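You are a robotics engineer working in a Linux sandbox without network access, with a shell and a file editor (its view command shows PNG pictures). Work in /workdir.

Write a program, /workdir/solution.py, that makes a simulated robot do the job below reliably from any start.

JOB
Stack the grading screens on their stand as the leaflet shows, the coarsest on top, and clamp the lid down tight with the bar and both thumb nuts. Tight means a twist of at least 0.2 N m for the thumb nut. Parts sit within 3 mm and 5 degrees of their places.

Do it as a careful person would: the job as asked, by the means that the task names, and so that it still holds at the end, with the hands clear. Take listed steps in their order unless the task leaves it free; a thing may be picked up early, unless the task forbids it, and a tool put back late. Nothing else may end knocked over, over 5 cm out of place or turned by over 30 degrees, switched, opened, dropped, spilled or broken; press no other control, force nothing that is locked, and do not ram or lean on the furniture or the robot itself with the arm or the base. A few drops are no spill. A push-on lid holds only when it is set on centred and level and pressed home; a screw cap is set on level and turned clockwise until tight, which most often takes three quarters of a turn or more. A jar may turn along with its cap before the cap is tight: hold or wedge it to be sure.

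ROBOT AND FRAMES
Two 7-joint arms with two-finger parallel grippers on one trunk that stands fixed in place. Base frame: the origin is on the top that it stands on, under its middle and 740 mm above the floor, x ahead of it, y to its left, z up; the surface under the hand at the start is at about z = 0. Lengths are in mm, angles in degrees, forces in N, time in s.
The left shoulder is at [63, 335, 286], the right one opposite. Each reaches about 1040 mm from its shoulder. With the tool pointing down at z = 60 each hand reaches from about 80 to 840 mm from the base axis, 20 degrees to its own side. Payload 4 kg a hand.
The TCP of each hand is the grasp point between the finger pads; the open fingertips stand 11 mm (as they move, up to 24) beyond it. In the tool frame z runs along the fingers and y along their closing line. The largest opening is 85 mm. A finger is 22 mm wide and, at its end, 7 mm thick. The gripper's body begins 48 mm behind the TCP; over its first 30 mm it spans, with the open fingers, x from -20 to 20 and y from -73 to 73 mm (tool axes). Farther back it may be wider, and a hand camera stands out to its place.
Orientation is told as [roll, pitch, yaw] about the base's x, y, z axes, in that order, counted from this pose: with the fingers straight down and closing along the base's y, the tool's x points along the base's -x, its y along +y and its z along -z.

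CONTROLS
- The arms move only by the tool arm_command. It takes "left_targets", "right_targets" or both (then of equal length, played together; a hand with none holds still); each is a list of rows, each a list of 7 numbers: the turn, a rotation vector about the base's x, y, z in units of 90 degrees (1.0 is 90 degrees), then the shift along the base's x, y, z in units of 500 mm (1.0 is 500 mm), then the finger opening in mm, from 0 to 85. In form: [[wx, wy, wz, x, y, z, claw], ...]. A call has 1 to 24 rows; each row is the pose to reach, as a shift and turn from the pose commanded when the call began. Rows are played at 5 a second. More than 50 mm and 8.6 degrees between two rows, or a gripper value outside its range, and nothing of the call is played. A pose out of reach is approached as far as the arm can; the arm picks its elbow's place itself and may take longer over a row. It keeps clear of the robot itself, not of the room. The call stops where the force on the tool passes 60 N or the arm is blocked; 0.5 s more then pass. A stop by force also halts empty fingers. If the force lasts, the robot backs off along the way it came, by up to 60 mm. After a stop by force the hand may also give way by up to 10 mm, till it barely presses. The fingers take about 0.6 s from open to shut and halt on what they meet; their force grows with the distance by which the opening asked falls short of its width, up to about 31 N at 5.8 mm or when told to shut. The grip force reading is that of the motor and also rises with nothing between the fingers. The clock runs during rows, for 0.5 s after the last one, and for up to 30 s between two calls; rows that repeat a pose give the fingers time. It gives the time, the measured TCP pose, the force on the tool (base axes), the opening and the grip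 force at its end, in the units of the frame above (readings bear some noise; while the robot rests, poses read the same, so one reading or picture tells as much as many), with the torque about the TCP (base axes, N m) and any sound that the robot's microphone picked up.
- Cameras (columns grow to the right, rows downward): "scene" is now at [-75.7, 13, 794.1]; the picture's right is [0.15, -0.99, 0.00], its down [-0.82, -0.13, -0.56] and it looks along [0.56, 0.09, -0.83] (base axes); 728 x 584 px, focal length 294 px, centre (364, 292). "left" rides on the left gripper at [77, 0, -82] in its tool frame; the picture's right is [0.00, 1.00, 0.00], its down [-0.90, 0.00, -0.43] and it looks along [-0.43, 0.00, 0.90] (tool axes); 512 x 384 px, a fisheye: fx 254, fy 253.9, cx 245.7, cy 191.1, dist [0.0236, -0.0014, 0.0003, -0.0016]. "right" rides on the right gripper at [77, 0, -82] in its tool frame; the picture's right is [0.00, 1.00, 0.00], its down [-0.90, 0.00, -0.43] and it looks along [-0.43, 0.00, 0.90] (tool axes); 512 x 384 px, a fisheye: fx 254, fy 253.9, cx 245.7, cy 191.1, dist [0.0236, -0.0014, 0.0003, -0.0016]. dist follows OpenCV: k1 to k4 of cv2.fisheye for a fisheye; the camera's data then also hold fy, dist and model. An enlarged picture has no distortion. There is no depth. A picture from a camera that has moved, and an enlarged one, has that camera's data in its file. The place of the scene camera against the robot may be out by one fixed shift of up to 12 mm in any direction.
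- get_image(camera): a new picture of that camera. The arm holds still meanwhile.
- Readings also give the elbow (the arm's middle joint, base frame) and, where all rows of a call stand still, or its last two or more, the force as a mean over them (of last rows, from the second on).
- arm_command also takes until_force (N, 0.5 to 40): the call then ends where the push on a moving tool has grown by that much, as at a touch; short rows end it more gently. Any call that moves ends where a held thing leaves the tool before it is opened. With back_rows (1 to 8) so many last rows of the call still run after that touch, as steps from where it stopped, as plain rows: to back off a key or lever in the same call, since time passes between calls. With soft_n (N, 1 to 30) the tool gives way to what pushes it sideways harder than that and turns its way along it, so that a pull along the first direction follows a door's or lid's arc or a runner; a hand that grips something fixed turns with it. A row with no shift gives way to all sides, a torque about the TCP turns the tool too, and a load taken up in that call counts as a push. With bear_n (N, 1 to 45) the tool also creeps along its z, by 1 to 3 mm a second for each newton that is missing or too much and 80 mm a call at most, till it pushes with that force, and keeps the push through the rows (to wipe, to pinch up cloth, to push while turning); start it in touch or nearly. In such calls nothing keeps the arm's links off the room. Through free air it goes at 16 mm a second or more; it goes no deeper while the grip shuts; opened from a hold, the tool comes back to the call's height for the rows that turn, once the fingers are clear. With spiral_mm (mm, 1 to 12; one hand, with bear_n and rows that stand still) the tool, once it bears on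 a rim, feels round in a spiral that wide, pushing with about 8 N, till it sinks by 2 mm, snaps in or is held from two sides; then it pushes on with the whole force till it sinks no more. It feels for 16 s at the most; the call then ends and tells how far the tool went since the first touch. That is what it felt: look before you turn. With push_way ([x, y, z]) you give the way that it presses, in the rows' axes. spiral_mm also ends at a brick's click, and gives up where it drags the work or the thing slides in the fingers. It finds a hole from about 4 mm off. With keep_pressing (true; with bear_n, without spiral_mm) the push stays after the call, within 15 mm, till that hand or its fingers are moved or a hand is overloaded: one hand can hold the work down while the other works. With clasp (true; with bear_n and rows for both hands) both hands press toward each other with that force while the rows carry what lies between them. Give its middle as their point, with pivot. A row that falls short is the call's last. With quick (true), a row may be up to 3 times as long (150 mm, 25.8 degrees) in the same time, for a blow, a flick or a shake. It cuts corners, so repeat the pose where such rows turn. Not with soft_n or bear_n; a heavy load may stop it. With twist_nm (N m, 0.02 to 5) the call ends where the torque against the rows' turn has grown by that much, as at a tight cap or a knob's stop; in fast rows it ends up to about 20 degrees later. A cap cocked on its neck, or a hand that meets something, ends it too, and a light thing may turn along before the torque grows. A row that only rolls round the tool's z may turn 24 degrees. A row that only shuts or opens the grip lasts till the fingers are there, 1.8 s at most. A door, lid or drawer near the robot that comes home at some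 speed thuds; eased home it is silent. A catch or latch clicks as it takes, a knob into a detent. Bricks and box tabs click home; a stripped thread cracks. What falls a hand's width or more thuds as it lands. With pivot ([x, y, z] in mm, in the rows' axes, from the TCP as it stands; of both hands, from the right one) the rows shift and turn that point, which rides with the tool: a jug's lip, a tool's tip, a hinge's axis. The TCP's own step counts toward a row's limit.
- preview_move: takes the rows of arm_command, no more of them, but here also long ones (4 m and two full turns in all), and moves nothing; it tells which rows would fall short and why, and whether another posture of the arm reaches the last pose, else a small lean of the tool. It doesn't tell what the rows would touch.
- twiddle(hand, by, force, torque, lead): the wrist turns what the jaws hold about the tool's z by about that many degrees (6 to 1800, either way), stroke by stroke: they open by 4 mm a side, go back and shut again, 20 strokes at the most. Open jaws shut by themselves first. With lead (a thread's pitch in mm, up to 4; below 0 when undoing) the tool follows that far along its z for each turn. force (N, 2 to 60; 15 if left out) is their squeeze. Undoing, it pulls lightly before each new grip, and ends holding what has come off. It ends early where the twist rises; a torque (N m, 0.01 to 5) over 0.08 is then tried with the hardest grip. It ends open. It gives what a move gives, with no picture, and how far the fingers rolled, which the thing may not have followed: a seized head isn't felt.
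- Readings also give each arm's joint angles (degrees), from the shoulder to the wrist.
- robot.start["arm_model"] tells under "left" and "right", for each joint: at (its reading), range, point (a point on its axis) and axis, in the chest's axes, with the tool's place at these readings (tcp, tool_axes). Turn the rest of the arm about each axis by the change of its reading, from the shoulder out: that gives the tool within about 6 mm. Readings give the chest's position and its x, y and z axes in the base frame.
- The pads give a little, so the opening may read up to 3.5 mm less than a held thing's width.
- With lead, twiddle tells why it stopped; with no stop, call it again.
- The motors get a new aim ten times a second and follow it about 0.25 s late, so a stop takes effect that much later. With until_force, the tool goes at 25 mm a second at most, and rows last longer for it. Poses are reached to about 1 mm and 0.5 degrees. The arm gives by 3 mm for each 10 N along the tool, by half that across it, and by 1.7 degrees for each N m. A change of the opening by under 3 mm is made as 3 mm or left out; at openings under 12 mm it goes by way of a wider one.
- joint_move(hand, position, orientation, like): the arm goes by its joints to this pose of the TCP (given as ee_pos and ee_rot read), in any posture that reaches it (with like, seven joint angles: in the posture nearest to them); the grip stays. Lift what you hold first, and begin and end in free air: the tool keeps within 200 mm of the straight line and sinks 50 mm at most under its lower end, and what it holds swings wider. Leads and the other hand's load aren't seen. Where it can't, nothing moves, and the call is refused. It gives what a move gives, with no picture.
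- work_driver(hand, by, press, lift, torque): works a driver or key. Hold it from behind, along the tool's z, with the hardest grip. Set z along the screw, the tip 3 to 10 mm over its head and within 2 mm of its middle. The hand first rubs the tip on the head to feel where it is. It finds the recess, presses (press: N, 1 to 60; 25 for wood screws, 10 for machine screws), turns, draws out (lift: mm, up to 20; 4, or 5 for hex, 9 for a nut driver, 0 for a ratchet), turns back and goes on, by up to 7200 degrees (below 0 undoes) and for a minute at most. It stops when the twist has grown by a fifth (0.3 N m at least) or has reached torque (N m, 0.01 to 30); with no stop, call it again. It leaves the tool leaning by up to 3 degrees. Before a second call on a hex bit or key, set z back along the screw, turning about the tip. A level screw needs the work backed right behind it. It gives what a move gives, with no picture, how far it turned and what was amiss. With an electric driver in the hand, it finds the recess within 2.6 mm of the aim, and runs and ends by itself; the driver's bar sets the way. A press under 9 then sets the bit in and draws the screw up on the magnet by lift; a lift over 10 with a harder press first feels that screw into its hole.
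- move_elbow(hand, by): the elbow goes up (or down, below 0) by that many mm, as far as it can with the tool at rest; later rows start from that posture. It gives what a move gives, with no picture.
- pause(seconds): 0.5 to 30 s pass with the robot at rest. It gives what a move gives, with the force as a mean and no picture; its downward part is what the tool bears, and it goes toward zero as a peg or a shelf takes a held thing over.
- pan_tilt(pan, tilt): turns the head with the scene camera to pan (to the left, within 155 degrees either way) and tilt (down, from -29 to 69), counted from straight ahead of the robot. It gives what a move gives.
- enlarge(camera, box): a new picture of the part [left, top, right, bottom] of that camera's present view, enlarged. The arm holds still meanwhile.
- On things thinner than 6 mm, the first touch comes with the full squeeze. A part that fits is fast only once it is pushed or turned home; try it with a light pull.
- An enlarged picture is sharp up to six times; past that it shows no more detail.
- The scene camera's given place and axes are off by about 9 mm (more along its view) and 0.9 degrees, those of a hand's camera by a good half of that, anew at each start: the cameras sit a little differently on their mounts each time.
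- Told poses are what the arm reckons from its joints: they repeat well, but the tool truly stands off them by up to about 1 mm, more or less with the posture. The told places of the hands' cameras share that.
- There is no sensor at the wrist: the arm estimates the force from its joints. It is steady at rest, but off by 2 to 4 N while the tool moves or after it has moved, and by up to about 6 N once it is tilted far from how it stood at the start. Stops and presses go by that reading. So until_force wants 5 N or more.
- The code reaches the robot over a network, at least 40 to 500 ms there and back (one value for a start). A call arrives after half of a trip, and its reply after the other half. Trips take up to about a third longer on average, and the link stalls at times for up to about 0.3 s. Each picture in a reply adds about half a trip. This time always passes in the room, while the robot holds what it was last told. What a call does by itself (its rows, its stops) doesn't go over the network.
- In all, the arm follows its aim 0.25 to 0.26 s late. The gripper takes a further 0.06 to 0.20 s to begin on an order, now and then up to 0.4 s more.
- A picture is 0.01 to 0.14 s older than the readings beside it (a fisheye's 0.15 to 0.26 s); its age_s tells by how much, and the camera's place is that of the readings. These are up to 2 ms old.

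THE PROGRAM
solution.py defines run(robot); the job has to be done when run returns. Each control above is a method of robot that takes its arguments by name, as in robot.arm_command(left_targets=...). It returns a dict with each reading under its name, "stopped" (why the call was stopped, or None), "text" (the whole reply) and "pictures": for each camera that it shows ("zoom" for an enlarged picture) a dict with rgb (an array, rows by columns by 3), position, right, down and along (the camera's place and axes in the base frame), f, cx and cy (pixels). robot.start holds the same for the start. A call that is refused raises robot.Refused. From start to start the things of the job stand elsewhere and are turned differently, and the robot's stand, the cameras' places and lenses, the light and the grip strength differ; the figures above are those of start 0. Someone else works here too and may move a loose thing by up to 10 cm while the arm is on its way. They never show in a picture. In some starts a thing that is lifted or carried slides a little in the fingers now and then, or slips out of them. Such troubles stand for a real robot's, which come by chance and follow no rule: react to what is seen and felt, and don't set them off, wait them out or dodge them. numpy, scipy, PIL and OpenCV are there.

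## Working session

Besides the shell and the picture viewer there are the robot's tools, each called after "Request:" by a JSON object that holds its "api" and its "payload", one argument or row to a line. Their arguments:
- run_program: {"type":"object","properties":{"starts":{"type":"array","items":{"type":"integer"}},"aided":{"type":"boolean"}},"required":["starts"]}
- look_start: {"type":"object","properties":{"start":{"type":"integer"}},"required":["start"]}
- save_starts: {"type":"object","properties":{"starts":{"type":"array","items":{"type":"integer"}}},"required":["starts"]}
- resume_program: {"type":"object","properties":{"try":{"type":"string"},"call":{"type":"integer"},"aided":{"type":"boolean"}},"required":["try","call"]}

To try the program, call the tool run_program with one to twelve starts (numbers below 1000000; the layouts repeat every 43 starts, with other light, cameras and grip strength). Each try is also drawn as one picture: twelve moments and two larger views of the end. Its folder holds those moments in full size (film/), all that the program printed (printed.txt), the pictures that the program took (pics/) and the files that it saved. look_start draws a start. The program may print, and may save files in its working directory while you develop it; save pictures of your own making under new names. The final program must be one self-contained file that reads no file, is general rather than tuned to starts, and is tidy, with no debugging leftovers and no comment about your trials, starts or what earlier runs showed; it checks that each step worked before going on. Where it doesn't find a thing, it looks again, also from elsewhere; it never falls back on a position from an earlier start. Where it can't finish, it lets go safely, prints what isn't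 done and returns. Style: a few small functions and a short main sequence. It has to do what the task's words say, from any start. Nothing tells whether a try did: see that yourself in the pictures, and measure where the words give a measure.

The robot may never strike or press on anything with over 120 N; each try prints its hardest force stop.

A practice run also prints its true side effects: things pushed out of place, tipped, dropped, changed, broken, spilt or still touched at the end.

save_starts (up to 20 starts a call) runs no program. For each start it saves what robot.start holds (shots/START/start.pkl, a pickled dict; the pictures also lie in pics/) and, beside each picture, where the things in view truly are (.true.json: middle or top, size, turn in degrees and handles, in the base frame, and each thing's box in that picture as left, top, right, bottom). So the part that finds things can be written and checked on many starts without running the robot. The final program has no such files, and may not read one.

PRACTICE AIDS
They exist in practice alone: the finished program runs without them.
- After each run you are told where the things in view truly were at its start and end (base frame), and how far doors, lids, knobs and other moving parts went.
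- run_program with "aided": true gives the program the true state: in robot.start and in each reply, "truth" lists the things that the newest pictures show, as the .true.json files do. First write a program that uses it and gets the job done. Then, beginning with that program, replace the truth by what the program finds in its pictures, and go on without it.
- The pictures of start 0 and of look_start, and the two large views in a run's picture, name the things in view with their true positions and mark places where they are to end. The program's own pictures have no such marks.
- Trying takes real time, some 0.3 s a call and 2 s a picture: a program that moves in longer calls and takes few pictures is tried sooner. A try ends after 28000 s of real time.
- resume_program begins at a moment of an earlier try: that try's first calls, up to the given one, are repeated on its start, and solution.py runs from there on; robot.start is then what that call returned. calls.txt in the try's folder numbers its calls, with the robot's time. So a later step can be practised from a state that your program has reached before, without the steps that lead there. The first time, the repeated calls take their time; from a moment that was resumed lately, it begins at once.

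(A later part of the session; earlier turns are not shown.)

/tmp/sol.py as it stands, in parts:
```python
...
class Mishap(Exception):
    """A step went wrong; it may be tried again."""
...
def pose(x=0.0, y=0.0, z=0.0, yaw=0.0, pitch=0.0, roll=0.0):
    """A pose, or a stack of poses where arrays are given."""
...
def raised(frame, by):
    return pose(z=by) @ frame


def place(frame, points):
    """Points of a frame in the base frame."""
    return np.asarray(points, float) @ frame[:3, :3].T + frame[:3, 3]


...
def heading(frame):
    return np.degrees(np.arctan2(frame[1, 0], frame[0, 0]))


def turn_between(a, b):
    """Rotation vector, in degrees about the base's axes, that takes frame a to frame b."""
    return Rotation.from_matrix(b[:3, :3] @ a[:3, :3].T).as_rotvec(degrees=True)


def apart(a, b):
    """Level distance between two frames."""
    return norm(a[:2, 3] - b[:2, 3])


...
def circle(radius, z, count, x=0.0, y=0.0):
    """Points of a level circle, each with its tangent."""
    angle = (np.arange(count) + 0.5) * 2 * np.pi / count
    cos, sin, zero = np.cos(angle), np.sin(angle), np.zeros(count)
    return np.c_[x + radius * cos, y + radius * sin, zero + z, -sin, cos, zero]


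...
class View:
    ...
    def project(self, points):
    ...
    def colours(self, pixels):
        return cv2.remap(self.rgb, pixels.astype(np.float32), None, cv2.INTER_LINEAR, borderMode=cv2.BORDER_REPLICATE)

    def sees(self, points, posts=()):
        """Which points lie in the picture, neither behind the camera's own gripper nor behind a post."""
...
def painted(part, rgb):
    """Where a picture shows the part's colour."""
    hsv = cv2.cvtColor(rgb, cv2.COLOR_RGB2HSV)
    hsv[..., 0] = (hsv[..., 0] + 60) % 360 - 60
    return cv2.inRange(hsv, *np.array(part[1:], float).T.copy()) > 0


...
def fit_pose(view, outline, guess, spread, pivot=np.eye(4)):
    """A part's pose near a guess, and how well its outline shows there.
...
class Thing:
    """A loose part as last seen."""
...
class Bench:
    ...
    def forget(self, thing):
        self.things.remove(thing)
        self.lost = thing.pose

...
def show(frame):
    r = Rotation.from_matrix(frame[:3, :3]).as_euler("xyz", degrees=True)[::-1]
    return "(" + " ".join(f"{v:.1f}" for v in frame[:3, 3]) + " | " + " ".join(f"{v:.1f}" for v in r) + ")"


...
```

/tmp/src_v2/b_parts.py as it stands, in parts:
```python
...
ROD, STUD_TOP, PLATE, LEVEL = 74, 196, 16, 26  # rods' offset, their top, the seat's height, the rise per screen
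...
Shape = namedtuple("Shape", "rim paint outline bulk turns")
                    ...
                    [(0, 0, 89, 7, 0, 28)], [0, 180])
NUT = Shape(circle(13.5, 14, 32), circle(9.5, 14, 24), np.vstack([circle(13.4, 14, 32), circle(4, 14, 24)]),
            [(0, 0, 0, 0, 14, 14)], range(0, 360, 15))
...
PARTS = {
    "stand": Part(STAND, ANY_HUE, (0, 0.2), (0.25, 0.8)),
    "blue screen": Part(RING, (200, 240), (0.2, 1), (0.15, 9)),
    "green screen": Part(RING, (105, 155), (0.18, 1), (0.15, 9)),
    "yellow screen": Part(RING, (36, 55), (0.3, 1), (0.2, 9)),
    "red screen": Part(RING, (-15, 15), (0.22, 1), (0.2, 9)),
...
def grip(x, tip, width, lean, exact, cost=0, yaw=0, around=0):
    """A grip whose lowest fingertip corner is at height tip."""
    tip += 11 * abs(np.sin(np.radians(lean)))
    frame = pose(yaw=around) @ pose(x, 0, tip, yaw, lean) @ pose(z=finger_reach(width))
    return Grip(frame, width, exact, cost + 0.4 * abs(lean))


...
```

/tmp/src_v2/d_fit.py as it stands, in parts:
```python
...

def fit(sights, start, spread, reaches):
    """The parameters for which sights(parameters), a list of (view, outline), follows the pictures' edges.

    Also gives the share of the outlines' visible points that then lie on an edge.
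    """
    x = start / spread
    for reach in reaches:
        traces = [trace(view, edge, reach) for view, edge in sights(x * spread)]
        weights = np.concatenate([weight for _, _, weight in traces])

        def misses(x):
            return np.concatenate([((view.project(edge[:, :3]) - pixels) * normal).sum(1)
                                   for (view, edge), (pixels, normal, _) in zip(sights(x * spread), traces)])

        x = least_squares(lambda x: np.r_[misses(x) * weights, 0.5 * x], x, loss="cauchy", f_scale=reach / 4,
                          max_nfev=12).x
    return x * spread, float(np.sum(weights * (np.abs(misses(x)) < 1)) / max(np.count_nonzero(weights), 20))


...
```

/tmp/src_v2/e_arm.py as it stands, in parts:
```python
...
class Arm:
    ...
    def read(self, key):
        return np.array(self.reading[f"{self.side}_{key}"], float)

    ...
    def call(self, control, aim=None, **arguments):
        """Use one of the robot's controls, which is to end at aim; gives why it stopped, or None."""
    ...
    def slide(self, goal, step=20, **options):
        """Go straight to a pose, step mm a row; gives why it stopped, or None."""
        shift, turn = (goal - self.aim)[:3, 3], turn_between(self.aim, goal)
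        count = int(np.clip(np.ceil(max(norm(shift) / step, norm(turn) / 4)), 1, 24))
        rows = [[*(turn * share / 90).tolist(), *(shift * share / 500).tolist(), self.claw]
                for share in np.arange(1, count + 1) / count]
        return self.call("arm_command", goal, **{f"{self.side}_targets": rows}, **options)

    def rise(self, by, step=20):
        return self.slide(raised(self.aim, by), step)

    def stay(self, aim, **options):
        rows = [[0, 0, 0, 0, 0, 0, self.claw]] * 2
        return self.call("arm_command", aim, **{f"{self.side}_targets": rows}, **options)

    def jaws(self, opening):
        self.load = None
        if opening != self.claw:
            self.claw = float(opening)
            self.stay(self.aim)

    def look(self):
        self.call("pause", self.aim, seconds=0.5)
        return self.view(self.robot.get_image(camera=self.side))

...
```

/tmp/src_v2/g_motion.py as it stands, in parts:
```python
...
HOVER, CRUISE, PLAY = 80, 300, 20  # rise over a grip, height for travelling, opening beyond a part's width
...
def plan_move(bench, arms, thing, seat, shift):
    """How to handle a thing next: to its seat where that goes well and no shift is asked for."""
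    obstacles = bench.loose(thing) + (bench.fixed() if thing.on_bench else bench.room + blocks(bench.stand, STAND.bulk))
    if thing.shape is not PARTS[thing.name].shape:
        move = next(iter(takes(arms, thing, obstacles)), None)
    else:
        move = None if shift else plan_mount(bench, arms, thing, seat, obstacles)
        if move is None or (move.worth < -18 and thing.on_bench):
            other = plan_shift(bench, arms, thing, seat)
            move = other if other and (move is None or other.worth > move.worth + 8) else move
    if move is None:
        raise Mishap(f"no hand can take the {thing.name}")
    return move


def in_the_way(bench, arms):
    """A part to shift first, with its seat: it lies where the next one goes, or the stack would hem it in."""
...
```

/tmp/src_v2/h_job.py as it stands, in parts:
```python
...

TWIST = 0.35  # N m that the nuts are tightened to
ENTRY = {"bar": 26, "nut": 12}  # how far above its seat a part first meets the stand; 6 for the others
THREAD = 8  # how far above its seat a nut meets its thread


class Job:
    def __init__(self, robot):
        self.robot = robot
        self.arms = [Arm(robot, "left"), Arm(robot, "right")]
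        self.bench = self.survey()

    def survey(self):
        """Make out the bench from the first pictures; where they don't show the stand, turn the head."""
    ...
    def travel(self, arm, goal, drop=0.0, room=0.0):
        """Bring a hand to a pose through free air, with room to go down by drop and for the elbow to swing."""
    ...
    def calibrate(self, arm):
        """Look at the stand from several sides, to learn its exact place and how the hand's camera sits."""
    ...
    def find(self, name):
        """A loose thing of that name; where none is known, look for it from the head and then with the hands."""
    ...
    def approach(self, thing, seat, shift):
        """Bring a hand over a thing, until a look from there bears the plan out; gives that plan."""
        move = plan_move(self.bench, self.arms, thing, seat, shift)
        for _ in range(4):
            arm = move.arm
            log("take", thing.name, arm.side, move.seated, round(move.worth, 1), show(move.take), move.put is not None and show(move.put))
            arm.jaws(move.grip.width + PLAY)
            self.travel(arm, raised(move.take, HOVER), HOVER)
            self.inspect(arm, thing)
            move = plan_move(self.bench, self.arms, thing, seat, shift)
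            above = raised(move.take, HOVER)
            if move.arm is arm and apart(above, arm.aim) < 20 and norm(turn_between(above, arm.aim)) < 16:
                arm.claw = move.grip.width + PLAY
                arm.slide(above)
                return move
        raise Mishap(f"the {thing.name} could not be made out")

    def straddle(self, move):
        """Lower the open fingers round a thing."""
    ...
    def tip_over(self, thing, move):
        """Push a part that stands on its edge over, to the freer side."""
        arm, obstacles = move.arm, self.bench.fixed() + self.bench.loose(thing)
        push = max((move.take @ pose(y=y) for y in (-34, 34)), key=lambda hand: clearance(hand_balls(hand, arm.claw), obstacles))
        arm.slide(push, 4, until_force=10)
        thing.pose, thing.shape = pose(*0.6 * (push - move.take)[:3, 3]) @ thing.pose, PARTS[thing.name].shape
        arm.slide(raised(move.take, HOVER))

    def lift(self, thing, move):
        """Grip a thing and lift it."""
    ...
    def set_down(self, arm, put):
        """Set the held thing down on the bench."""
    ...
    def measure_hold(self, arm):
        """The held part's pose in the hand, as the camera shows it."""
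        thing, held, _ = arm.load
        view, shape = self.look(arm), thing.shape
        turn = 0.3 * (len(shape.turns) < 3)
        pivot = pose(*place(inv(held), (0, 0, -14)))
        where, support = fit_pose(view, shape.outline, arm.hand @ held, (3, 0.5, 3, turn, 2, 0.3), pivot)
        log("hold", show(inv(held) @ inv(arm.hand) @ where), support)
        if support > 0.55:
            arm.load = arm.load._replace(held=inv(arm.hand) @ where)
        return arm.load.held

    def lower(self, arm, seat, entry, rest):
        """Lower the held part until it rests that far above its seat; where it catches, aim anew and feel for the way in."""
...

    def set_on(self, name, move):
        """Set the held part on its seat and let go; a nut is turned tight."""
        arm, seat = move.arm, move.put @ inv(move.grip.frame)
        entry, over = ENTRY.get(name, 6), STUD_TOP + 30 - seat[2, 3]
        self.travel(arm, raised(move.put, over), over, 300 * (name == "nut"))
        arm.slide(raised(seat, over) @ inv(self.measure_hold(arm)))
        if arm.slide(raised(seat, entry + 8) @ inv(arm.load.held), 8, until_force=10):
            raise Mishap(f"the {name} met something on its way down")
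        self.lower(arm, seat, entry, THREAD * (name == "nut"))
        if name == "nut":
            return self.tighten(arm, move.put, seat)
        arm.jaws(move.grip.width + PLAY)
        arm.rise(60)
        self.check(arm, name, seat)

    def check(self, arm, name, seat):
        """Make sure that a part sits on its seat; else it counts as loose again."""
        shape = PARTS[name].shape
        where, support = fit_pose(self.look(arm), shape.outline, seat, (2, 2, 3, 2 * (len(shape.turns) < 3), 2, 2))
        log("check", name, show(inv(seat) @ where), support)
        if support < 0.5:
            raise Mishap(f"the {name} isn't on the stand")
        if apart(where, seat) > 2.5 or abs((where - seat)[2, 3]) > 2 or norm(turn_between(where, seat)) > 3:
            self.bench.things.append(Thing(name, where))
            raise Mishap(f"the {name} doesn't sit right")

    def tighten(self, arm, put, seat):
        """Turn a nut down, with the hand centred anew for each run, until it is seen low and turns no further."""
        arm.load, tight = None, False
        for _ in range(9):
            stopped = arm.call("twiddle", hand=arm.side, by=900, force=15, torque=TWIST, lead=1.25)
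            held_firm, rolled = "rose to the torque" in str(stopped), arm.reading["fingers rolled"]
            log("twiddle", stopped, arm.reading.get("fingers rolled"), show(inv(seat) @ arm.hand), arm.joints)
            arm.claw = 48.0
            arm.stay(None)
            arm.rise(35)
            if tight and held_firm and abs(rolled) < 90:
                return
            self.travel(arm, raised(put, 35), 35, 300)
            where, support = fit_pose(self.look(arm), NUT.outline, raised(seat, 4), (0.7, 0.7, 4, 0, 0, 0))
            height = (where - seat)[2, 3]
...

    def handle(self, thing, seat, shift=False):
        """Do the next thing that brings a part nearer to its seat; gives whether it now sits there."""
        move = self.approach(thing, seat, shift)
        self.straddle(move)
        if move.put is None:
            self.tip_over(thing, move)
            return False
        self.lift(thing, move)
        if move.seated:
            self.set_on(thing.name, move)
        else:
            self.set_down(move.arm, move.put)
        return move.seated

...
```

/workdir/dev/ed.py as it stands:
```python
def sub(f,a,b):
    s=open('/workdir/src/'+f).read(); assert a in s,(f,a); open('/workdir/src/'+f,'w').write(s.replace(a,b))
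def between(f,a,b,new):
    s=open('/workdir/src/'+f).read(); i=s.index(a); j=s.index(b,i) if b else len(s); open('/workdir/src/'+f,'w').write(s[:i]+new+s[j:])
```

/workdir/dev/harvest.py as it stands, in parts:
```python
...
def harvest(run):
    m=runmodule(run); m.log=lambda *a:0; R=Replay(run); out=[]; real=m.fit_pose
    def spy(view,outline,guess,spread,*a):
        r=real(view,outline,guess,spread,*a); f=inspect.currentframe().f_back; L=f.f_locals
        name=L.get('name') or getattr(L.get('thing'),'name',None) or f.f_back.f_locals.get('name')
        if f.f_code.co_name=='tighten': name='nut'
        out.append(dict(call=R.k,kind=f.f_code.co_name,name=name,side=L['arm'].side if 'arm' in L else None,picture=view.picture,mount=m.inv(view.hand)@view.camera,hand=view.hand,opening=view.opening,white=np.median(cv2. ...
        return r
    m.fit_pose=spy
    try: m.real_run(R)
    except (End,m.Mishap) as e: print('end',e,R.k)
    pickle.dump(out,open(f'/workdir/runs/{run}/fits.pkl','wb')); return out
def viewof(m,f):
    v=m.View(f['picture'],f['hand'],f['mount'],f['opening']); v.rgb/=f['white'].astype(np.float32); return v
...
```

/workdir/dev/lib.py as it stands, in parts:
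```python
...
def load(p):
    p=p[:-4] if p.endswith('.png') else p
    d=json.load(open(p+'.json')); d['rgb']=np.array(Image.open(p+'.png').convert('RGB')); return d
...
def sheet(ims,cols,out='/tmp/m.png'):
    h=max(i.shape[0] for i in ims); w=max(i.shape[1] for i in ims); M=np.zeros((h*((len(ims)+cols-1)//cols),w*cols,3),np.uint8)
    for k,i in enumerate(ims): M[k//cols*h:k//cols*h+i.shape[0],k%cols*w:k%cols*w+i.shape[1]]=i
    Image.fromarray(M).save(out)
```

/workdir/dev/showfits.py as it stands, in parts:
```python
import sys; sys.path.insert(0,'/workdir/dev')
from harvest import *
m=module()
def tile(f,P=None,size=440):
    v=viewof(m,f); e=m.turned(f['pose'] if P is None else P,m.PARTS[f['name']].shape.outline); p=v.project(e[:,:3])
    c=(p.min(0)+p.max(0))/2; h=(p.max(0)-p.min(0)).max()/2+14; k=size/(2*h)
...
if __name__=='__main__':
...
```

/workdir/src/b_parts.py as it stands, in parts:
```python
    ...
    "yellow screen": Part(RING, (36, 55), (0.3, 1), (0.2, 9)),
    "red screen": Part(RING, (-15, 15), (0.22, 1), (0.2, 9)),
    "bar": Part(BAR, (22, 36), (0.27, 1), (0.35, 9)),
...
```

```bash
cd /workdir; python - <<'E'
import pickle, numpy as np
for run in ['013_start0','014_start17']:
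    R=pickle.load(open(f'runs/{run}/record.pkl','rb'))
    for i,(n,name,kw,r) in enumerate(R):
        if 'left the tool' in str(r.get('stopped')):
            sd='left' if 'left hand' in r['stopped'] else 'right'
            for n2,name2,kw2,r2 in R[i-2:i+1]:
                print(run,n2,name2,r2['time'],r2[sd+'_ee_pos'],r2[sd+'_gripper_width'],r2.get('heard'),kw2.get('position'))
            print()
    print('grips',[(n,round(r['time'])) for n,name,kw,r in R if name=='arm_command' and any(r[s+'_gripper_force']>10 and r[s+'_ee_pos'][2]<45 for s in('left','right'))])
E
grep -n "hold (" runs/014_start17/printed.txt | awk '{ if ($4+0>1.5 || $4+0<-1.5 || $6+0>2 || $6+0<-2) print }' | head -20; grep -n "hold (" runs/014_start2/printed.txt | head -30
```

```text
013_start0 106 arm_command 273.3 [259.3, -369.1, 28.1] 40.5 None None
013_start0 107 arm_command 274.7 [259.8, -369.4, 28.5] 19.9 None None
013_start0 108 arm_command 276.4 [260.5, -369.4, 89.5] 0.0 None None

013_start0 122 arm_command 297.9 [263.7, -373.2, 28.8] 40.5 None None
013_start0 123 arm_command 299.5 [263.5, -373.1, 29.1] 19.9 None None
013_start0 124 arm_command 301.6 [264.0, -373.3, 110.1] 0.0 None None

grips [(41, 125), (53, 151), (54, 168), (77, 211), (107, 275), (123, 300), (138, 325), (166, 387), (193, 440), (222, 499), (250, 552), (255, 576), (268, 595), (295, 652), (327, 880)]
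014_start17 133 arm_command 325.6 [507.2, 209.7, 27.4] 40.0 None None
014_start17 134 arm_command 326.9 [507.0, 209.8, 27.4] 20.2 None None
014_start17 135 arm_command 328.5 [507.1, 209.7, 85.0] 0.0 None None

014_start17 895 arm_command 3126.6 [454.3, 125.5, 25.5] 26.6 None None
014_start17 896 arm_command 3128.6 [453.9, 126.0, 106.3] 26.6 None None
014_start17 897 joint_move 3131.5 [454.4, 125.8, 300.3] 0.0 thud [454.165414206267, 126.22528039849996, 299.85959145576726]

grips [(50, 128), (54, 138), (62, 154), (75, 184), (86, 210), (108, 261), (134, 327), (144, 342), (169, 391), (194, 438), (217, 481), (241, 528), (332, 1204), (335, 1216), (336, 1218), (346, 1235), (394, 1358), (395, 1361), (406, 1395), (503, 2082), (552, 2216), (553, 2218), (562, 2232), (607, 2365), (608, 2367), (617, 2381), (662, 2515), (663, 2518), (672, 2530), (718, 2667), (719, 2669), (728, 2682), (773, 2816), (774, 2819), (783, 2832), (829, 2968), (830, 2970), (839, 2983), (884, 3108), (885, 3110), (895, 3127)]
212:[677 t2547] hold (0.2 -0.1 -3.2 | 0.0 1.8 -0.0) 0.95
218:[694 t2579] hold (-0.0 0.0 2.9 | 0.0 1.2 -0.0) 0.99
231:[733 t2698] hold (0.6 -0.1 -3.5 | 0.0 1.5 -0.0) 0.99
237:[750 t2731] hold (0.3 0.0 2.9 | 0.0 0.7 0.0) 0.99
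250:[788 t2848] hold (0.8 -0.1 -2.3 | -0.0 1.3 0.0) 0.97
256:[805 t2881] hold (0.3 -0.0 2.2 | 0.0 0.9 -0.0) 0.99
275:[861 t3032] hold (-0.2 0.0 2.3 | 0.0 1.2 -0.0) 0.99
11:[44 t103] hold (-0.5 -0.1 0.3 | -0.0 -0.4 0.0) 0.91
12:[48 t114] hold (-0.0 0.0 0.1 | -0.1 -0.1 -0.1) 0.93
18:[66 t160] hold (-1.1 0.0 0.0 | 0.0 -2.0 -0.1) 0.94
19:[70 t169] hold (-0.0 -0.1 0.1 | -0.0 0.0 0.0) 0.97
25:[88 t203] hold (-0.1 -0.1 -0.2 | 0.0 -0.1 0.1) 0.90
26:[92 t212] hold (0.0 0.0 -0.0 | -0.0 0.0 0.1) 0.93
32:[112 t247] hold (-0.7 -0.2 0.3 | 0.1 -1.9 -0.1) 0.93
33:[116 t255] hold (-0.0 -0.0 0.1 | -0.0 -0.0 0.1) 0.91
39:[134 t287] hold (0.3 -0.0 -0.1 | 0.0 1.7 -0.1) 0.97
40:[138 t294] hold (0.1 0.0 0.0 | -0.0 0.1 -0.0) 0.98
46:[157 t328] hold (0.7 0.0 -1.5 | 0.0 -0.2 -0.0) 0.85
47:[161 t334] hold (-1.4 -0.2 0.5 | -0.0 -0.5 0.1) 0.69
55:[184 t370] hold (0.0 -0.0 -0.7 | 0.0 -0.2 -0.0) 0.86
56:[188 t374] hold (-0.1 -0.0 0.2 | 0.0 0.0 -0.0) 0.88
65:[221 t441] hold (0.1 0.0 -0.1 | 0.0 2.4 0.0) 0.99
66:[225 t445] hold (0.0 -0.0 -0.0 | 0.0 -0.0 -0.0) 0.99
80:[267 t694] hold (0.6 0.0 -0.6 | -0.0 1.3 -0.0) 0.99
81:[271 t698] hold (0.3 0.0 -0.3 | -0.0 -0.2 -0.0) 0.97
```

View /workdir/runs/014_start17/film.png

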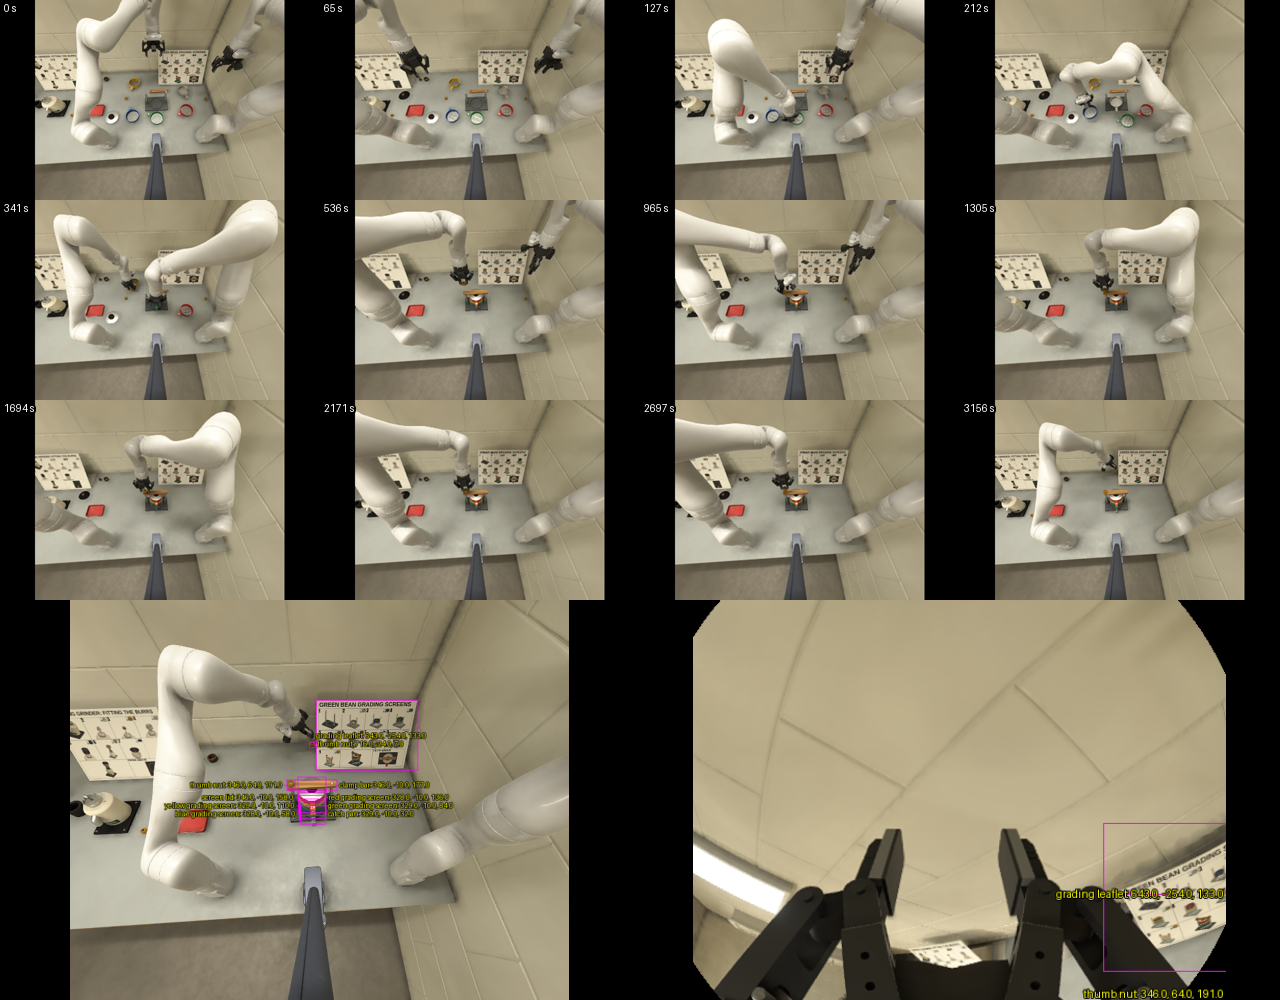

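```bash
cd /workdir; python - <<'E'
import sys; sys.path.insert(0,'dev')
from ed import *
sub('b_parts.py','''NUT = Shape(circle(13.5, 14, 32), circle(9.5, 14, 24), np.vstack([circle(13.4, 14, 32), circle(4, 14, 24)]),''','''NUT = Shape(circle(13.5, 14, 32), circle(9.5, 14, 24), np.vstack([circle(13, 14, 32), circle(4, 14, 24)]),''')
sub('h_job.py','''TWIST = 0.35  # N m that the nuts are tightened to
''','''TIGHT, FIRM = 0.22, 0.32  # N m: the twist that a nut must bear, and what it gets where the grip allows
''')
sub('e_arm.py','''    def look(self):
''','''    def twist(self, by, torque):
        """Turn the nut between the fingers clockwise and let go of it; gives whether it bore that torque."""
        self.load = None
        stopped = self.call("twiddle", hand=self.side, by=by, force=15, torque=torque, lead=1.25)
        log("twiddle", stopped, self.reading.get("fingers rolled"), show(self.hand), self.joints)
        self.claw = 48.0
        self.stay(None)
        return "rose to the torque" in str(stopped)

    def look(self):
''')
sub('h_job.py','''        where, support = fit_pose(view, shape.outline, arm.hand @ held, (3, 0.5, 3, turn, 2, 0.3), pivot)
''','''        where, support = fit_pose(view, shape.outline, arm.hand @ held, (3, 0.5, 3, turn, 2 * (shape is not NUT), 0.3), pivot)
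''')
between('h_job.py','    def set_on(self','    def handle(self','''    def set_on(self, name, move):
        """Set the held part on its seat and let go; a nut gets its first turns."""
        arm, seat = move.arm, move.put @ inv(move.grip.frame)
        entry, over = ENTRY.get(name, 6), STUD_TOP + 30 - seat[2, 3]
        self.travel(arm, raised(move.put, over), over, ELBOW_SWING * (name == "nut"))
        arm.slide(raised(seat, over) @ inv(self.measure_hold(arm)))
        if arm.slide(raised(seat, entry + 8) @ inv(arm.load.held), 8, until_force=10):
            raise Mishap(f"the {name} met something on its way down")
        self.lower(arm, seat, entry, THREAD * (name == "nut"))
        if name == "nut":
            arm.twist(900, TIGHT)
        else:
            arm.jaws(move.grip.width + PLAY)
        arm.rise(60)

    def check(self, name, move):
        """Look at a part on the stand; gives its height over its seat. Where it sits wrong, it counts as loose again."""
        arm, seat, shape = move.arm, move.put @ inv(move.grip.frame), PARTS[name].shape
        self.travel(arm, raised(move.put, 60), 60, ELBOW_SWING * (name == "nut"))
        view, play = self.look(arm), THREAD * (name == "nut")
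        spread = (0.1, 0.1, 4, 0, 0, 0) if play else (2, 2, 3, 2 * (len(shape.turns) < 3), 2, 2)
        where, support = fit_pose(view, shape.outline, raised(seat, play / 2), spread)
        height = (where - seat)[2, 3]
        log("check", name, show(inv(seat) @ where), support)
        if support < 0.5:
            raise Mishap(f"the {name} isn't on the stand")
        if apart(where, seat) > 2.5 or not -3 < height < play + 2 or norm(turn_between(where, seat)) > 3:
            self.bench.things.append(Thing(name, where))
            raise Mishap(f"the {name} doesn't sit right")
        return height

    def tighten(self, move):
        """Turn a nut down, with the hand centred anew for each run, until it is seen low and has borne the twist."""
        arm, borne = move.arm, False
        for _ in range(7):
            height = self.check("nut", move)
            arm.slide(raised(move.put, np.clip(height, 0.5, THREAD)), 6, until_force=10)
            done = borne and height < 1.5
            borne = arm.twist(90, FIRM) if done else arm.twist(900, TIGHT)
            arm.rise(60)
            if done:
                return True
        return False

    def recover(self, mishap):
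        """After a mishap: put back what is held, note where what slipped may lie, and lift the hands."""
        for arm in self.arms:
            if arm.load and not isinstance(mishap, Slip):
                try:
                    arm.rise(HOVER if arm.aim[2, 3] < HOVER + 40 else 30)
                    self.set_down(arm, arm.load.thing.pose @ inv(arm.load.held))
                except Mishap as further:
                    mishap = further
            if arm.load:
                where = arm.hand @ arm.load.held
                self.bench.things.append(Thing(arm.load.thing.name, pose(*where[:2, 3], 0, heading(where))))
            arm.jaws(max(arm.claw, float(arm.read("gripper_width")) + PLAY) if arm.claw == 0 else arm.claw)
            if arm.aim[2, 3] < 100:
                arm.rise(110 - arm.aim[2, 3])

''')
E
grep -n "def handle" -A45 src/h_job.py
```

```text
243:    def handle(self, thing, seat, shift=False):
244-        """Do the next thing that brings a part nearer to its seat; gives whether it now sits there."""
245-        move = self.approach(thing, seat, shift)
246-        self.straddle(move)
247-        if move.put is None:
248-            self.tip_over(thing, move)
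249-            return False
250-        self.lift(thing, move)
251-        if move.seated:
252-            self.set_on(thing.name, move)
253-        else:
254-            self.set_down(move.arm, move.put)
255-        return move.seated
256-
257-    def mount(self, name, seat):
258-        """Do one step of the leaflet, trying again after a mishap."""
259-        for _ in range(16):
260-            try:
261-                first = in_the_way(self.bench, self.arms)
262-                if self.handle(*first, shift=True) if first else self.handle(self.find(name), seat):
263-                    self.bench.mounted.append((name, seat))
264-                    self.bench.felt.clear()
265-                    return
266-            except Mishap as mishap:
267-                log(f"MISHAP {name}: {mishap}")
268-                self.recover(mishap)
269-        raise Mishap(f"the {name} is not in place")
270-
271-
272-def run(robot):
273-    job = Job(robot)
274-    for arm in job.arms:
275-        job.calibrate(arm)
276-    for name, seat in STEPS:
277-        job.mount(name, seat)
278-    for arm in job.arms:
279-        arm.rise(max(CRUISE - arm.aim[2, 3], 0))
280-
```

```bash
cd /workdir; python - <<'E'
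import sys; sys.path.insert(0,'dev')
from ed import *
sub('h_job.py','''THREAD = 8  # how far above its seat a nut meets its thread
''','''THREAD = 8  # how far above its seat a nut meets its thread
ELBOW_SWING = 300  # room that the elbow takes while the hand turns a nut
''')
sub('h_job.py','''        self.bench = self.survey()
''','''        self.bench = self.survey()
        self.brought = None  # the move that took the present step's part to the stand, while it may be there
''')
between('h_job.py','    def set_on(self',None,'''    def set_on(self, name, move):
        """Set the held part on its seat and let go; a nut gets its first turns."""
        arm, seat = move.arm, move.put @ inv(move.grip.frame)
        entry, over = ENTRY.get(name, 6), STUD_TOP + 30 - seat[2, 3]
        self.travel(arm, raised(move.put, over), over, ELBOW_SWING * (name == "nut"))
        self.brought = move
        arm.slide(raised(seat, over) @ inv(self.measure_hold(arm)))
        if arm.slide(raised(seat, entry + 8) @ inv(arm.load.held), 8, until_force=10):
            raise Mishap(f"the {name} met something on its way down")
        self.lower(arm, seat, entry, THREAD * (name == "nut"))
        if name == "nut":
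            arm.twist(900, TIGHT)
        else:
            arm.jaws(move.grip.width + PLAY)
        arm.rise(LOOK)

    def check(self, name, move):
        """Look at a part on the stand; gives its height over its seat. Where it sits wrong, it counts as loose again."""
        arm, seat, shape = move.arm, move.put @ inv(move.grip.frame), PARTS[name].shape
        self.travel(arm, raised(move.put, LOOK), LOOK, ELBOW_SWING * (name == "nut"))
        play = THREAD * (name == "nut")
        spread = (0.1, 0.1, 4, 0, 0, 0) if play else (2, 2, 3, 2 * (len(shape.turns) < 3), 2, 2)
        where, support = fit_pose(self.look(arm), shape.outline, raised(seat, play / 2), spread)
        height = (where - seat)[2, 3]
        log("check", name, show(inv(seat) @ where), support)
        if support > 0.6 and apart(where, seat) < 2.5 and -3.5 < height < play + 2 and norm(turn_between(where, seat)) < 3.5:
            return height
        self.brought = None
        if support > 0.6:
            self.bench.things.append(Thing(name, where))
        raise Mishap(f"the {name} doesn't sit on the stand")

    def tighten(self, move):
        """Turn a nut down, with the hand centred anew for each run, until it has borne the twist and is seen low."""
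        arm, borne = move.arm, False
        for _ in range(7):
            height = self.check("nut", move)
            done = borne and height < 1.5
            arm.slide(raised(move.put, np.clip(height, 0.5, THREAD)), 6, until_force=10)
            borne = arm.twist(90, FIRM) if done else arm.twist(900, TIGHT)
            arm.rise(LOOK)
            if done:
                return
        print("Not done: a nut is on its stud but doesn't get tight.")

    def recover(self, mishap):
        """After a mishap: put back what is held, note where what slipped may lie, and lift the hands."""
        for arm in self.arms:
            if arm.load and not isinstance(mishap, Slip):
                try:
                    arm.rise(HOVER if arm.aim[2, 3] < HOVER + 40 else 30)
                    self.set_down(arm, arm.load.thing.pose @ inv(arm.load.held))
                    self.brought = None
                except Mishap as further:
                    mishap = further
            if arm.load and not self.brought:
                where = arm.hand @ arm.load.held
                self.bench.things.append(Thing(arm.load.thing.name, pose(*where[:2, 3], 0, heading(where))))
            arm.jaws(arm.claw or (arm.load.width if arm.load else arm.read("gripper_width")) + PLAY)
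            if arm.aim[2, 3] < 100:
                arm.rise(110 - arm.aim[2, 3])

    def handle(self, thing, seat, shift=False):
        """Do the next thing that brings a part nearer to its seat."""
        move = self.approach(thing, seat, shift)
        self.straddle(move)
        if move.put is None:
            return self.tip_over(thing, move)
        self.lift(thing, move)
        return self.set_on(thing.name, move) if move.seated else self.set_down(move.arm, move.put)

    def mount(self, name, seat):
        """Do one step of the leaflet, trying again after a mishap."""
        for _ in range(16):
            try:
                if not self.brought:
                    first = in_the_way(self.bench, self.arms)
                    self.handle(*first, shift=True) if first else self.handle(self.find(name), seat)
                if self.brought:
                    self.tighten(self.brought) if name == "nut" else self.check(name, self.brought)
                    self.bench.mounted.append((name, seat))
                    self.bench.felt, self.brought = [], None
                    return
            except Mishap as mishap:
                log(f"MISHAP {name}: {mishap}")
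                self.recover(mishap)
        raise Mishap(f"the {name} is not in place")


def run(robot):
    job = Job(robot)
    for arm in job.arms:
        job.calibrate(arm)
    for name, seat in STEPS:
        job.mount(name, seat)
    for arm in job.arms:
        arm.rise(max(CRUISE - arm.aim[2, 3], 0))
''')
sub('h_job.py','''THREAD = 8 ''','''LOOK = 60  # how far the hand rises to look at what it has set down
THREAD = 8 ''')
sub('h_job.py','''        move = plan_move(self.bench, self.arms, thing, seat, shift)
        for _ in range(4):
            arm = move.arm
''','''        move = plan_move(self.bench, self.arms, thing, seat, shift)
        for _ in range(4):
            arm = move.arm
''')
sub('g_motion.py','''    if move is None:
        raise Mishap(f"no hand can take''','''    if move is None:
        bench.forget(thing)
        bench.felt = []
        raise Mishap(f"no hand can take''')
E
cat > /tmp/t.py <<'E'
import sys; sys.path.insert(0,'/workdir/dev')
from showfits import *
order=[n for n,_ in m.STEPS]
for run in ['014_start1','014_start2','014_start17']:
    F=[f for f in pickle.load(open(f'/workdir/runs/{run}/fits.pkl','rb')) if f['call']<330]
    out=[]
    for f in F:
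        v=viewof(m,f)
        if f['kind']=='check':
            k=order.index(f['name']); stand=f['guess']@m.inv(m.STEPS[k][1]); nm,seat=m.STEPS[k+1]; sh=m.PARTS[nm].shape
            if f['name']=='lid': stand=m.pose(*stand[:3,3],m.heading(st))
            st=stand
            sp=(0.1,0.1,4,0,0,0) if nm=='nut' else (2,2,3,2*(len(sh.turns)<3),2,2)
            G=stand@seat; w,s=m.fit_pose(v,sh.outline,m.raised(G,4*(nm=='nut')),sp)
            out.append(f"{nm[:4]} {s:.2f} {m.show(m.inv(G)@w)}")
        if f['kind']=='tighten' and len(out)<9:
            G=m.raised(f['guess'],-4); w,s=m.fit_pose(v,m.NUT.outline,m.raised(G,4),(0.1,0.1,4,0,0,0)); out.append(f"TRUE nut {s:.2f} {m.show(m.inv(G)@w)}")
    print(run,*out,sep='\n  ')
E
python /tmp/t.py
```

```text
014_start1
  blue 0.60 (-0.2 0.2 -10.6 | 0.2 -0.9 -2.0)
  gree 0.54 (-0.4 1.4 12.1 | 0.1 -0.1 -5.7)
  yell 0.61 (0.1 0.6 -10.8 | -2.6 -0.7 -4.8)
  red  0.54 (0.1 -0.4 -10.8 | -0.2 1.4 2.3)
  lid 0.77 (1.0 0.7 -4.5 | 0.0 -0.1 -1.4)
  bar 0.31 (0.1 1.3 -3.5 | 1.4 1.9 0.6)
  nut 0.39 (0.1 -0.0 -7.6 | 0.0 0.0 0.0)
  TRUE nut 0.94 (0.0 0.0 4.5 | -0.0 0.0 0.0)
  TRUE nut 0.95 (0.0 -0.2 1.2 | 0.0 0.0 0.0)
014_start2
  blue 0.57 (0.5 0.4 -10.2 | 0.5 -0.3 -1.9)
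  gree 0.57 (0.2 0.4 10.9 | 3.1 -0.2 0.2)
  yell 0.50 (-1.8 0.1 9.5 | 0.4 -0.6 -0.6)
  red  0.38 (-3.7 -1.8 -7.2 | 1.9 8.8 -0.1)
  lid 0.73 (-0.8 0.2 -3.8 | 0.0 3.1 0.4)
  bar 0.33 (-1.1 2.0 -1.6 | 3.1 0.3 0.2)
  nut 0.56 (0.6 -0.2 1.6 | -0.0 0.0 0.0)
  TRUE nut 0.91 (0.0 -0.4 4.8 | -0.0 0.0 0.0)
  TRUE nut 0.95 (0.0 -0.3 1.5 | 0.0 0.0 0.0)
014_start17
  blue 0.56 (-0.1 -0.1 -10.5 | 0.4 0.2 -1.7)
  gree 0.56 (1.8 0.5 12.4 | -0.9 5.0 -3.9)
  yell 0.45 (-4.7 -0.6 -5.5 | -0.3 4.7 0.6)
  red  0.56 (-0.0 1.0 -11.2 | 0.0 1.2 -0.9)
  lid 0.75 (0.6 -0.1 -4.0 | -0.0 1.3 0.1)
  bar 0.28 (0.9 1.4 -0.5 | 2.0 -0.7 -0.6)
  nut 0.54 (-0.0 0.0 -5.6 | 0.0 -0.0 -0.0)
  TRUE nut 0.95 (-0.0 -0.1 4.4 | -0.0 -0.0 0.0)
  TRUE nut 0.92 (-1.3 -0.2 3.4 | 0.0 0.0 0.0)
```

```bash
cd /workdir; python - <<'E'
import sys; sys.path.insert(0,'dev')
from ed import *
sub('d_fit.py','''        x = least_squares(lambda x: np.r_[misses(x) * weights, 0.5 * x], x, loss="cauchy", f_scale=reach / 4,
                          max_nfev=12).x
''','''        x = least_squares(lambda x: np.r_[damped(misses(x) * weights, reach / 4), 0.5 * x], x, max_nfev=12).x
''')
sub('d_fit.py','''def fit(sights''','''def damped(misses, scale):
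    """Misses shrunk so that large ones count for little."""
    return np.sign(misses) * scale * np.sqrt(np.log1p((misses / scale) ** 2))


def fit(sights''')
E
cat > /tmp/t.py <<'E'
import sys; sys.path.insert(0,'/workdir/dev')
from showfits import *
order=[n for n,_ in m.STEPS]
def share(v,nm,w):
    pts=m.place(w,m.PARTS[nm].shape.paint[:,:3]); s=v.sees(pts); c=v.colours(v.project(pts[None]))
    return '%.2f'%m.painted(m.PARTS[nm],c)[0][s].mean()+' '+str(np.median(cv2.cvtColor(c,cv2.COLOR_RGB2HSV)[0][s],axis=0))
ims=[]
for run in ['014_start1','014_start2','014_start17']:
    F=[f for f in pickle.load(open(f'/workdir/runs/{run}/fits.pkl','rb')) if f['call']<330]
    out=[]
    for f in F:
        v=viewof(m,f)
        if f['kind']=='check':
            sh=m.PARTS[f['name']].shape
            w,s=m.fit_pose(v,sh.outline,f['guess'],f['spread']); o=f"TRUE {f['name'][:4]} {s:.2f} {m.show(m.inv(f['guess'])@w)} {share(v,f['name'],w)}"
            if f['name'] in('lid','red screen'): ims.append(tile(f,w))
            k=order.index(f['name']); stand=f['guess']@m.inv(m.STEPS[k][1]); nm,seat=m.STEPS[k+1]; sh=m.PARTS[nm].shape
            if f['name']=='lid': stand=m.pose(*stand[:3,3],m.heading(st))
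            st=stand
            sp=(0.1,0.1,4,0,0,0) if nm=='nut' else (2,2,3,2*(len(sh.turns)<3),2,2)
            G=stand@seat; w,s=m.fit_pose(v,sh.outline,m.raised(G,4*(nm=='nut')),sp)
            out.append(o+f"     neg {nm[:4]} {s:.2f} z{(m.inv(G)@w)[2,3]:.1f} {share(v,nm,w)}")
        if f['kind']=='tighten' and len(out)<11:
            G=m.raised(f['guess'],-4); w,s=m.fit_pose(v,m.NUT.outline,m.raised(G,4),(0.1,0.1,4,0,0,0)); out.append(f"TRUE nut {s:.2f} {m.show(m.inv(G)@w)} {share(v,'nut',w)}")
    print(run,*out,sep='\n  ')
sheet(ims,3)
E
python /tmp/t.py
```

```text
014_start1
  TRUE pan 0.98 (0.4 -0.4 0.2 | -0.3 -0.3 -0.1) 1.00 [205.96   0.04   1.66]     neg blue 0.58 z-10.6 0.00 [211.96   0.06   0.62]
  TRUE blue 0.98 (-0.7 -0.2 0.5 | -0.0 -0.7 -0.0) 1.00 [221.34   0.52   1.2 ]     neg gree 0.47 z11.5 0.00 [216.73   0.08   0.78]
  TRUE gree 0.98 (0.4 -0.6 0.1 | 0.4 -0.7 -0.1) 1.00 [132.72   0.38   0.91]     neg yell 0.61 z-10.9 0.00 [226.41   0.03   0.7 ]
  TRUE yell 0.94 (0.4 0.1 0.6 | -0.4 -0.6 -0.2) 1.00 [42.87  0.65  1.5 ]     neg red  0.55 z-10.9 0.00 [213.08   0.03   0.9 ]
  TRUE red  0.82 (0.9 0.5 0.2 | 0.1 -0.9 0.1) 1.00 [2.87 0.59 1.21]     neg lid 0.77 z-4.5 0.00 [220.27   0.06   1.3 ]
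  TRUE lid 0.83 (0.9 0.4 -1.9 | -0.0 -0.8 1.0) 1.00 [22.39  0.15  0.14]     neg bar 0.32 z-3.1 0.00 [39.36  0.02  0.94]
  TRUE bar 0.86 (-0.3 0.3 -0.8 | -0.0 -0.6 -0.0) 0.97 [29.52  0.51  0.89]     neg nut 0.40 z-4.5 0.00 [28.4   0.49  0.98]
  TRUE nut 0.94 (0.0 -0.0 4.5 | 0.0 0.0 0.0) 1.00 [39.89  0.82  0.61]
  TRUE nut 0.92 (0.0 -0.1 1.2 | 0.0 0.0 0.0) 1.00 [39.57  0.8   0.61]
  TRUE nut 0.92 (-0.0 0.0 0.0 | 0.0 0.0 0.0) 1.00 [39.66  0.81  0.61]
  TRUE nut 0.90 (-0.0 -0.0 -0.4 | -0.0 0.0 0.0) 1.00 [39.56  0.82  0.62]
014_start2
  TRUE pan 0.95 (0.3 0.3 0.2 | 0.5 -0.6 -0.0) 1.00 [124.73   0.03   1.44]     neg blue 0.58 z-10.2 0.00 [226.94   0.03   0.58]
  TRUE blue 0.99 (0.7 0.7 0.5 | -0.1 -0.8 -0.1) 1.00 [221.36   0.52   1.  ]     neg gree 0.56 z10.8 0.00 [229.06   0.03   0.77]
  TRUE gree 0.89 (-0.2 0.1 0.2 | 0.2 -0.3 -0.1) 1.00 [128.65   0.4    0.69]     neg yell 0.50 z9.4 0.00 [204.01   0.01   0.98]
  TRUE yell 0.98 (1.1 0.0 0.4 | 0.3 -0.6 -0.2) 1.00 [42.31  0.68  1.34]     neg red  0.39 z-7.6 0.00 [210.36   0.02   0.84]
  TRUE red  0.95 (-1.5 0.3 0.3 | 0.3 -1.3 0.4) 1.00 [3.53 0.63 1.02]     neg lid 0.73 z-3.7 0.17 [242.86   0.03   1.17]
  TRUE lid 0.90 (1.5 0.0 -1.3 | -0.0 -0.5 0.3) 1.00 [26.36  0.15  0.15]     neg bar 0.32 z-1.7 0.00 [95.33  0.05  0.97]
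  TRUE bar 0.93 (-0.2 -0.3 0.2 | 0.0 -0.0 0.2) 0.99 [30.07  0.51  0.85]     neg nut 0.45 z-2.1 0.00 [29.17  0.48  0.85]
  TRUE nut 0.89 (0.0 -0.2 4.8 | -0.0 0.0 0.0) 1.00 [38.88  0.79  0.64]
  TRUE nut 0.95 (0.0 -0.2 1.5 | 0.0 0.0 0.0) 1.00 [38.79  0.79  0.64]
  TRUE nut 0.96 (0.0 -0.1 0.2 | 0.0 0.0 0.0) 1.00 [38.96  0.8   0.64]
  TRUE nut 0.95 (0.0 -0.1 5.6 | 0.0 0.0 0.0) 1.00 [38.11  0.81  0.65]
014_start17
  TRUE pan 0.99 (0.3 -0.3 0.1 | 0.1 -0.1 -0.5) 1.00 [222.65   0.05   1.65]     neg blue 0.56 z-10.5 0.00 [217.08   0.05   0.65]
  TRUE blue 0.99 (0.7 -0.0 0.0 | 0.1 -0.7 -0.0) 1.00 [220.6    0.52   1.1 ]     neg gree 0.58 z12.2 0.00 [210.28   0.03   0.72]
  TRUE gree 0.98 (0.2 0.1 0.1 | -0.1 -0.5 -0.1) 1.00 [131.03   0.39   0.88]     neg yell 0.44 z-5.4 0.00 [210.17   0.03   0.66]
  TRUE yell 0.98 (-0.0 0.7 -0.0 | -0.4 -0.7 -0.1) 1.00 [43.54  0.66  1.32]     neg red  0.58 z-11.2 0.00 [198.09   0.02   0.9 ]
  TRUE red  0.98 (0.5 -0.0 -0.0 | -0.2 -0.6 -0.1) 1.00 [3.65 0.59 1.12]     neg lid 0.75 z-4.0 0.00 [235.     0.05   1.23]
  TRUE lid 0.94 (0.1 0.1 -1.2 | 0.0 -0.2 0.0) 1.00 [35.5   0.32  0.12]     neg bar 0.29 z-0.5 0.00 [100.25   0.03   0.94]
  TRUE bar 0.87 (-0.2 -0.3 -0.2 | -0.1 0.2 0.0) 0.99 [31.49  0.49  1.01]     neg nut 0.54 z-5.4 0.29 [30.86  0.42  1.15]
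  TRUE nut 0.93 (-0.0 -0.1 4.4 | -0.0 -0.0 0.0) 1.00 [40.22  0.77  0.68]
  TRUE nut 0.89 (-0.0 -0.1 1.5 | -0.0 -0.0 0.0) 1.00 [40.    0.79  0.68]
  TRUE nut 0.90 (-0.0 -0.1 0.7 | -0.0 -0.0 0.0) 1.00 [39.86  0.77  0.7 ]
  TRUE nut 0.99 (-0.0 -0.1 0.4 | -0.0 -0.0 0.0) 1.00 [40.02  0.77  0.68]
```

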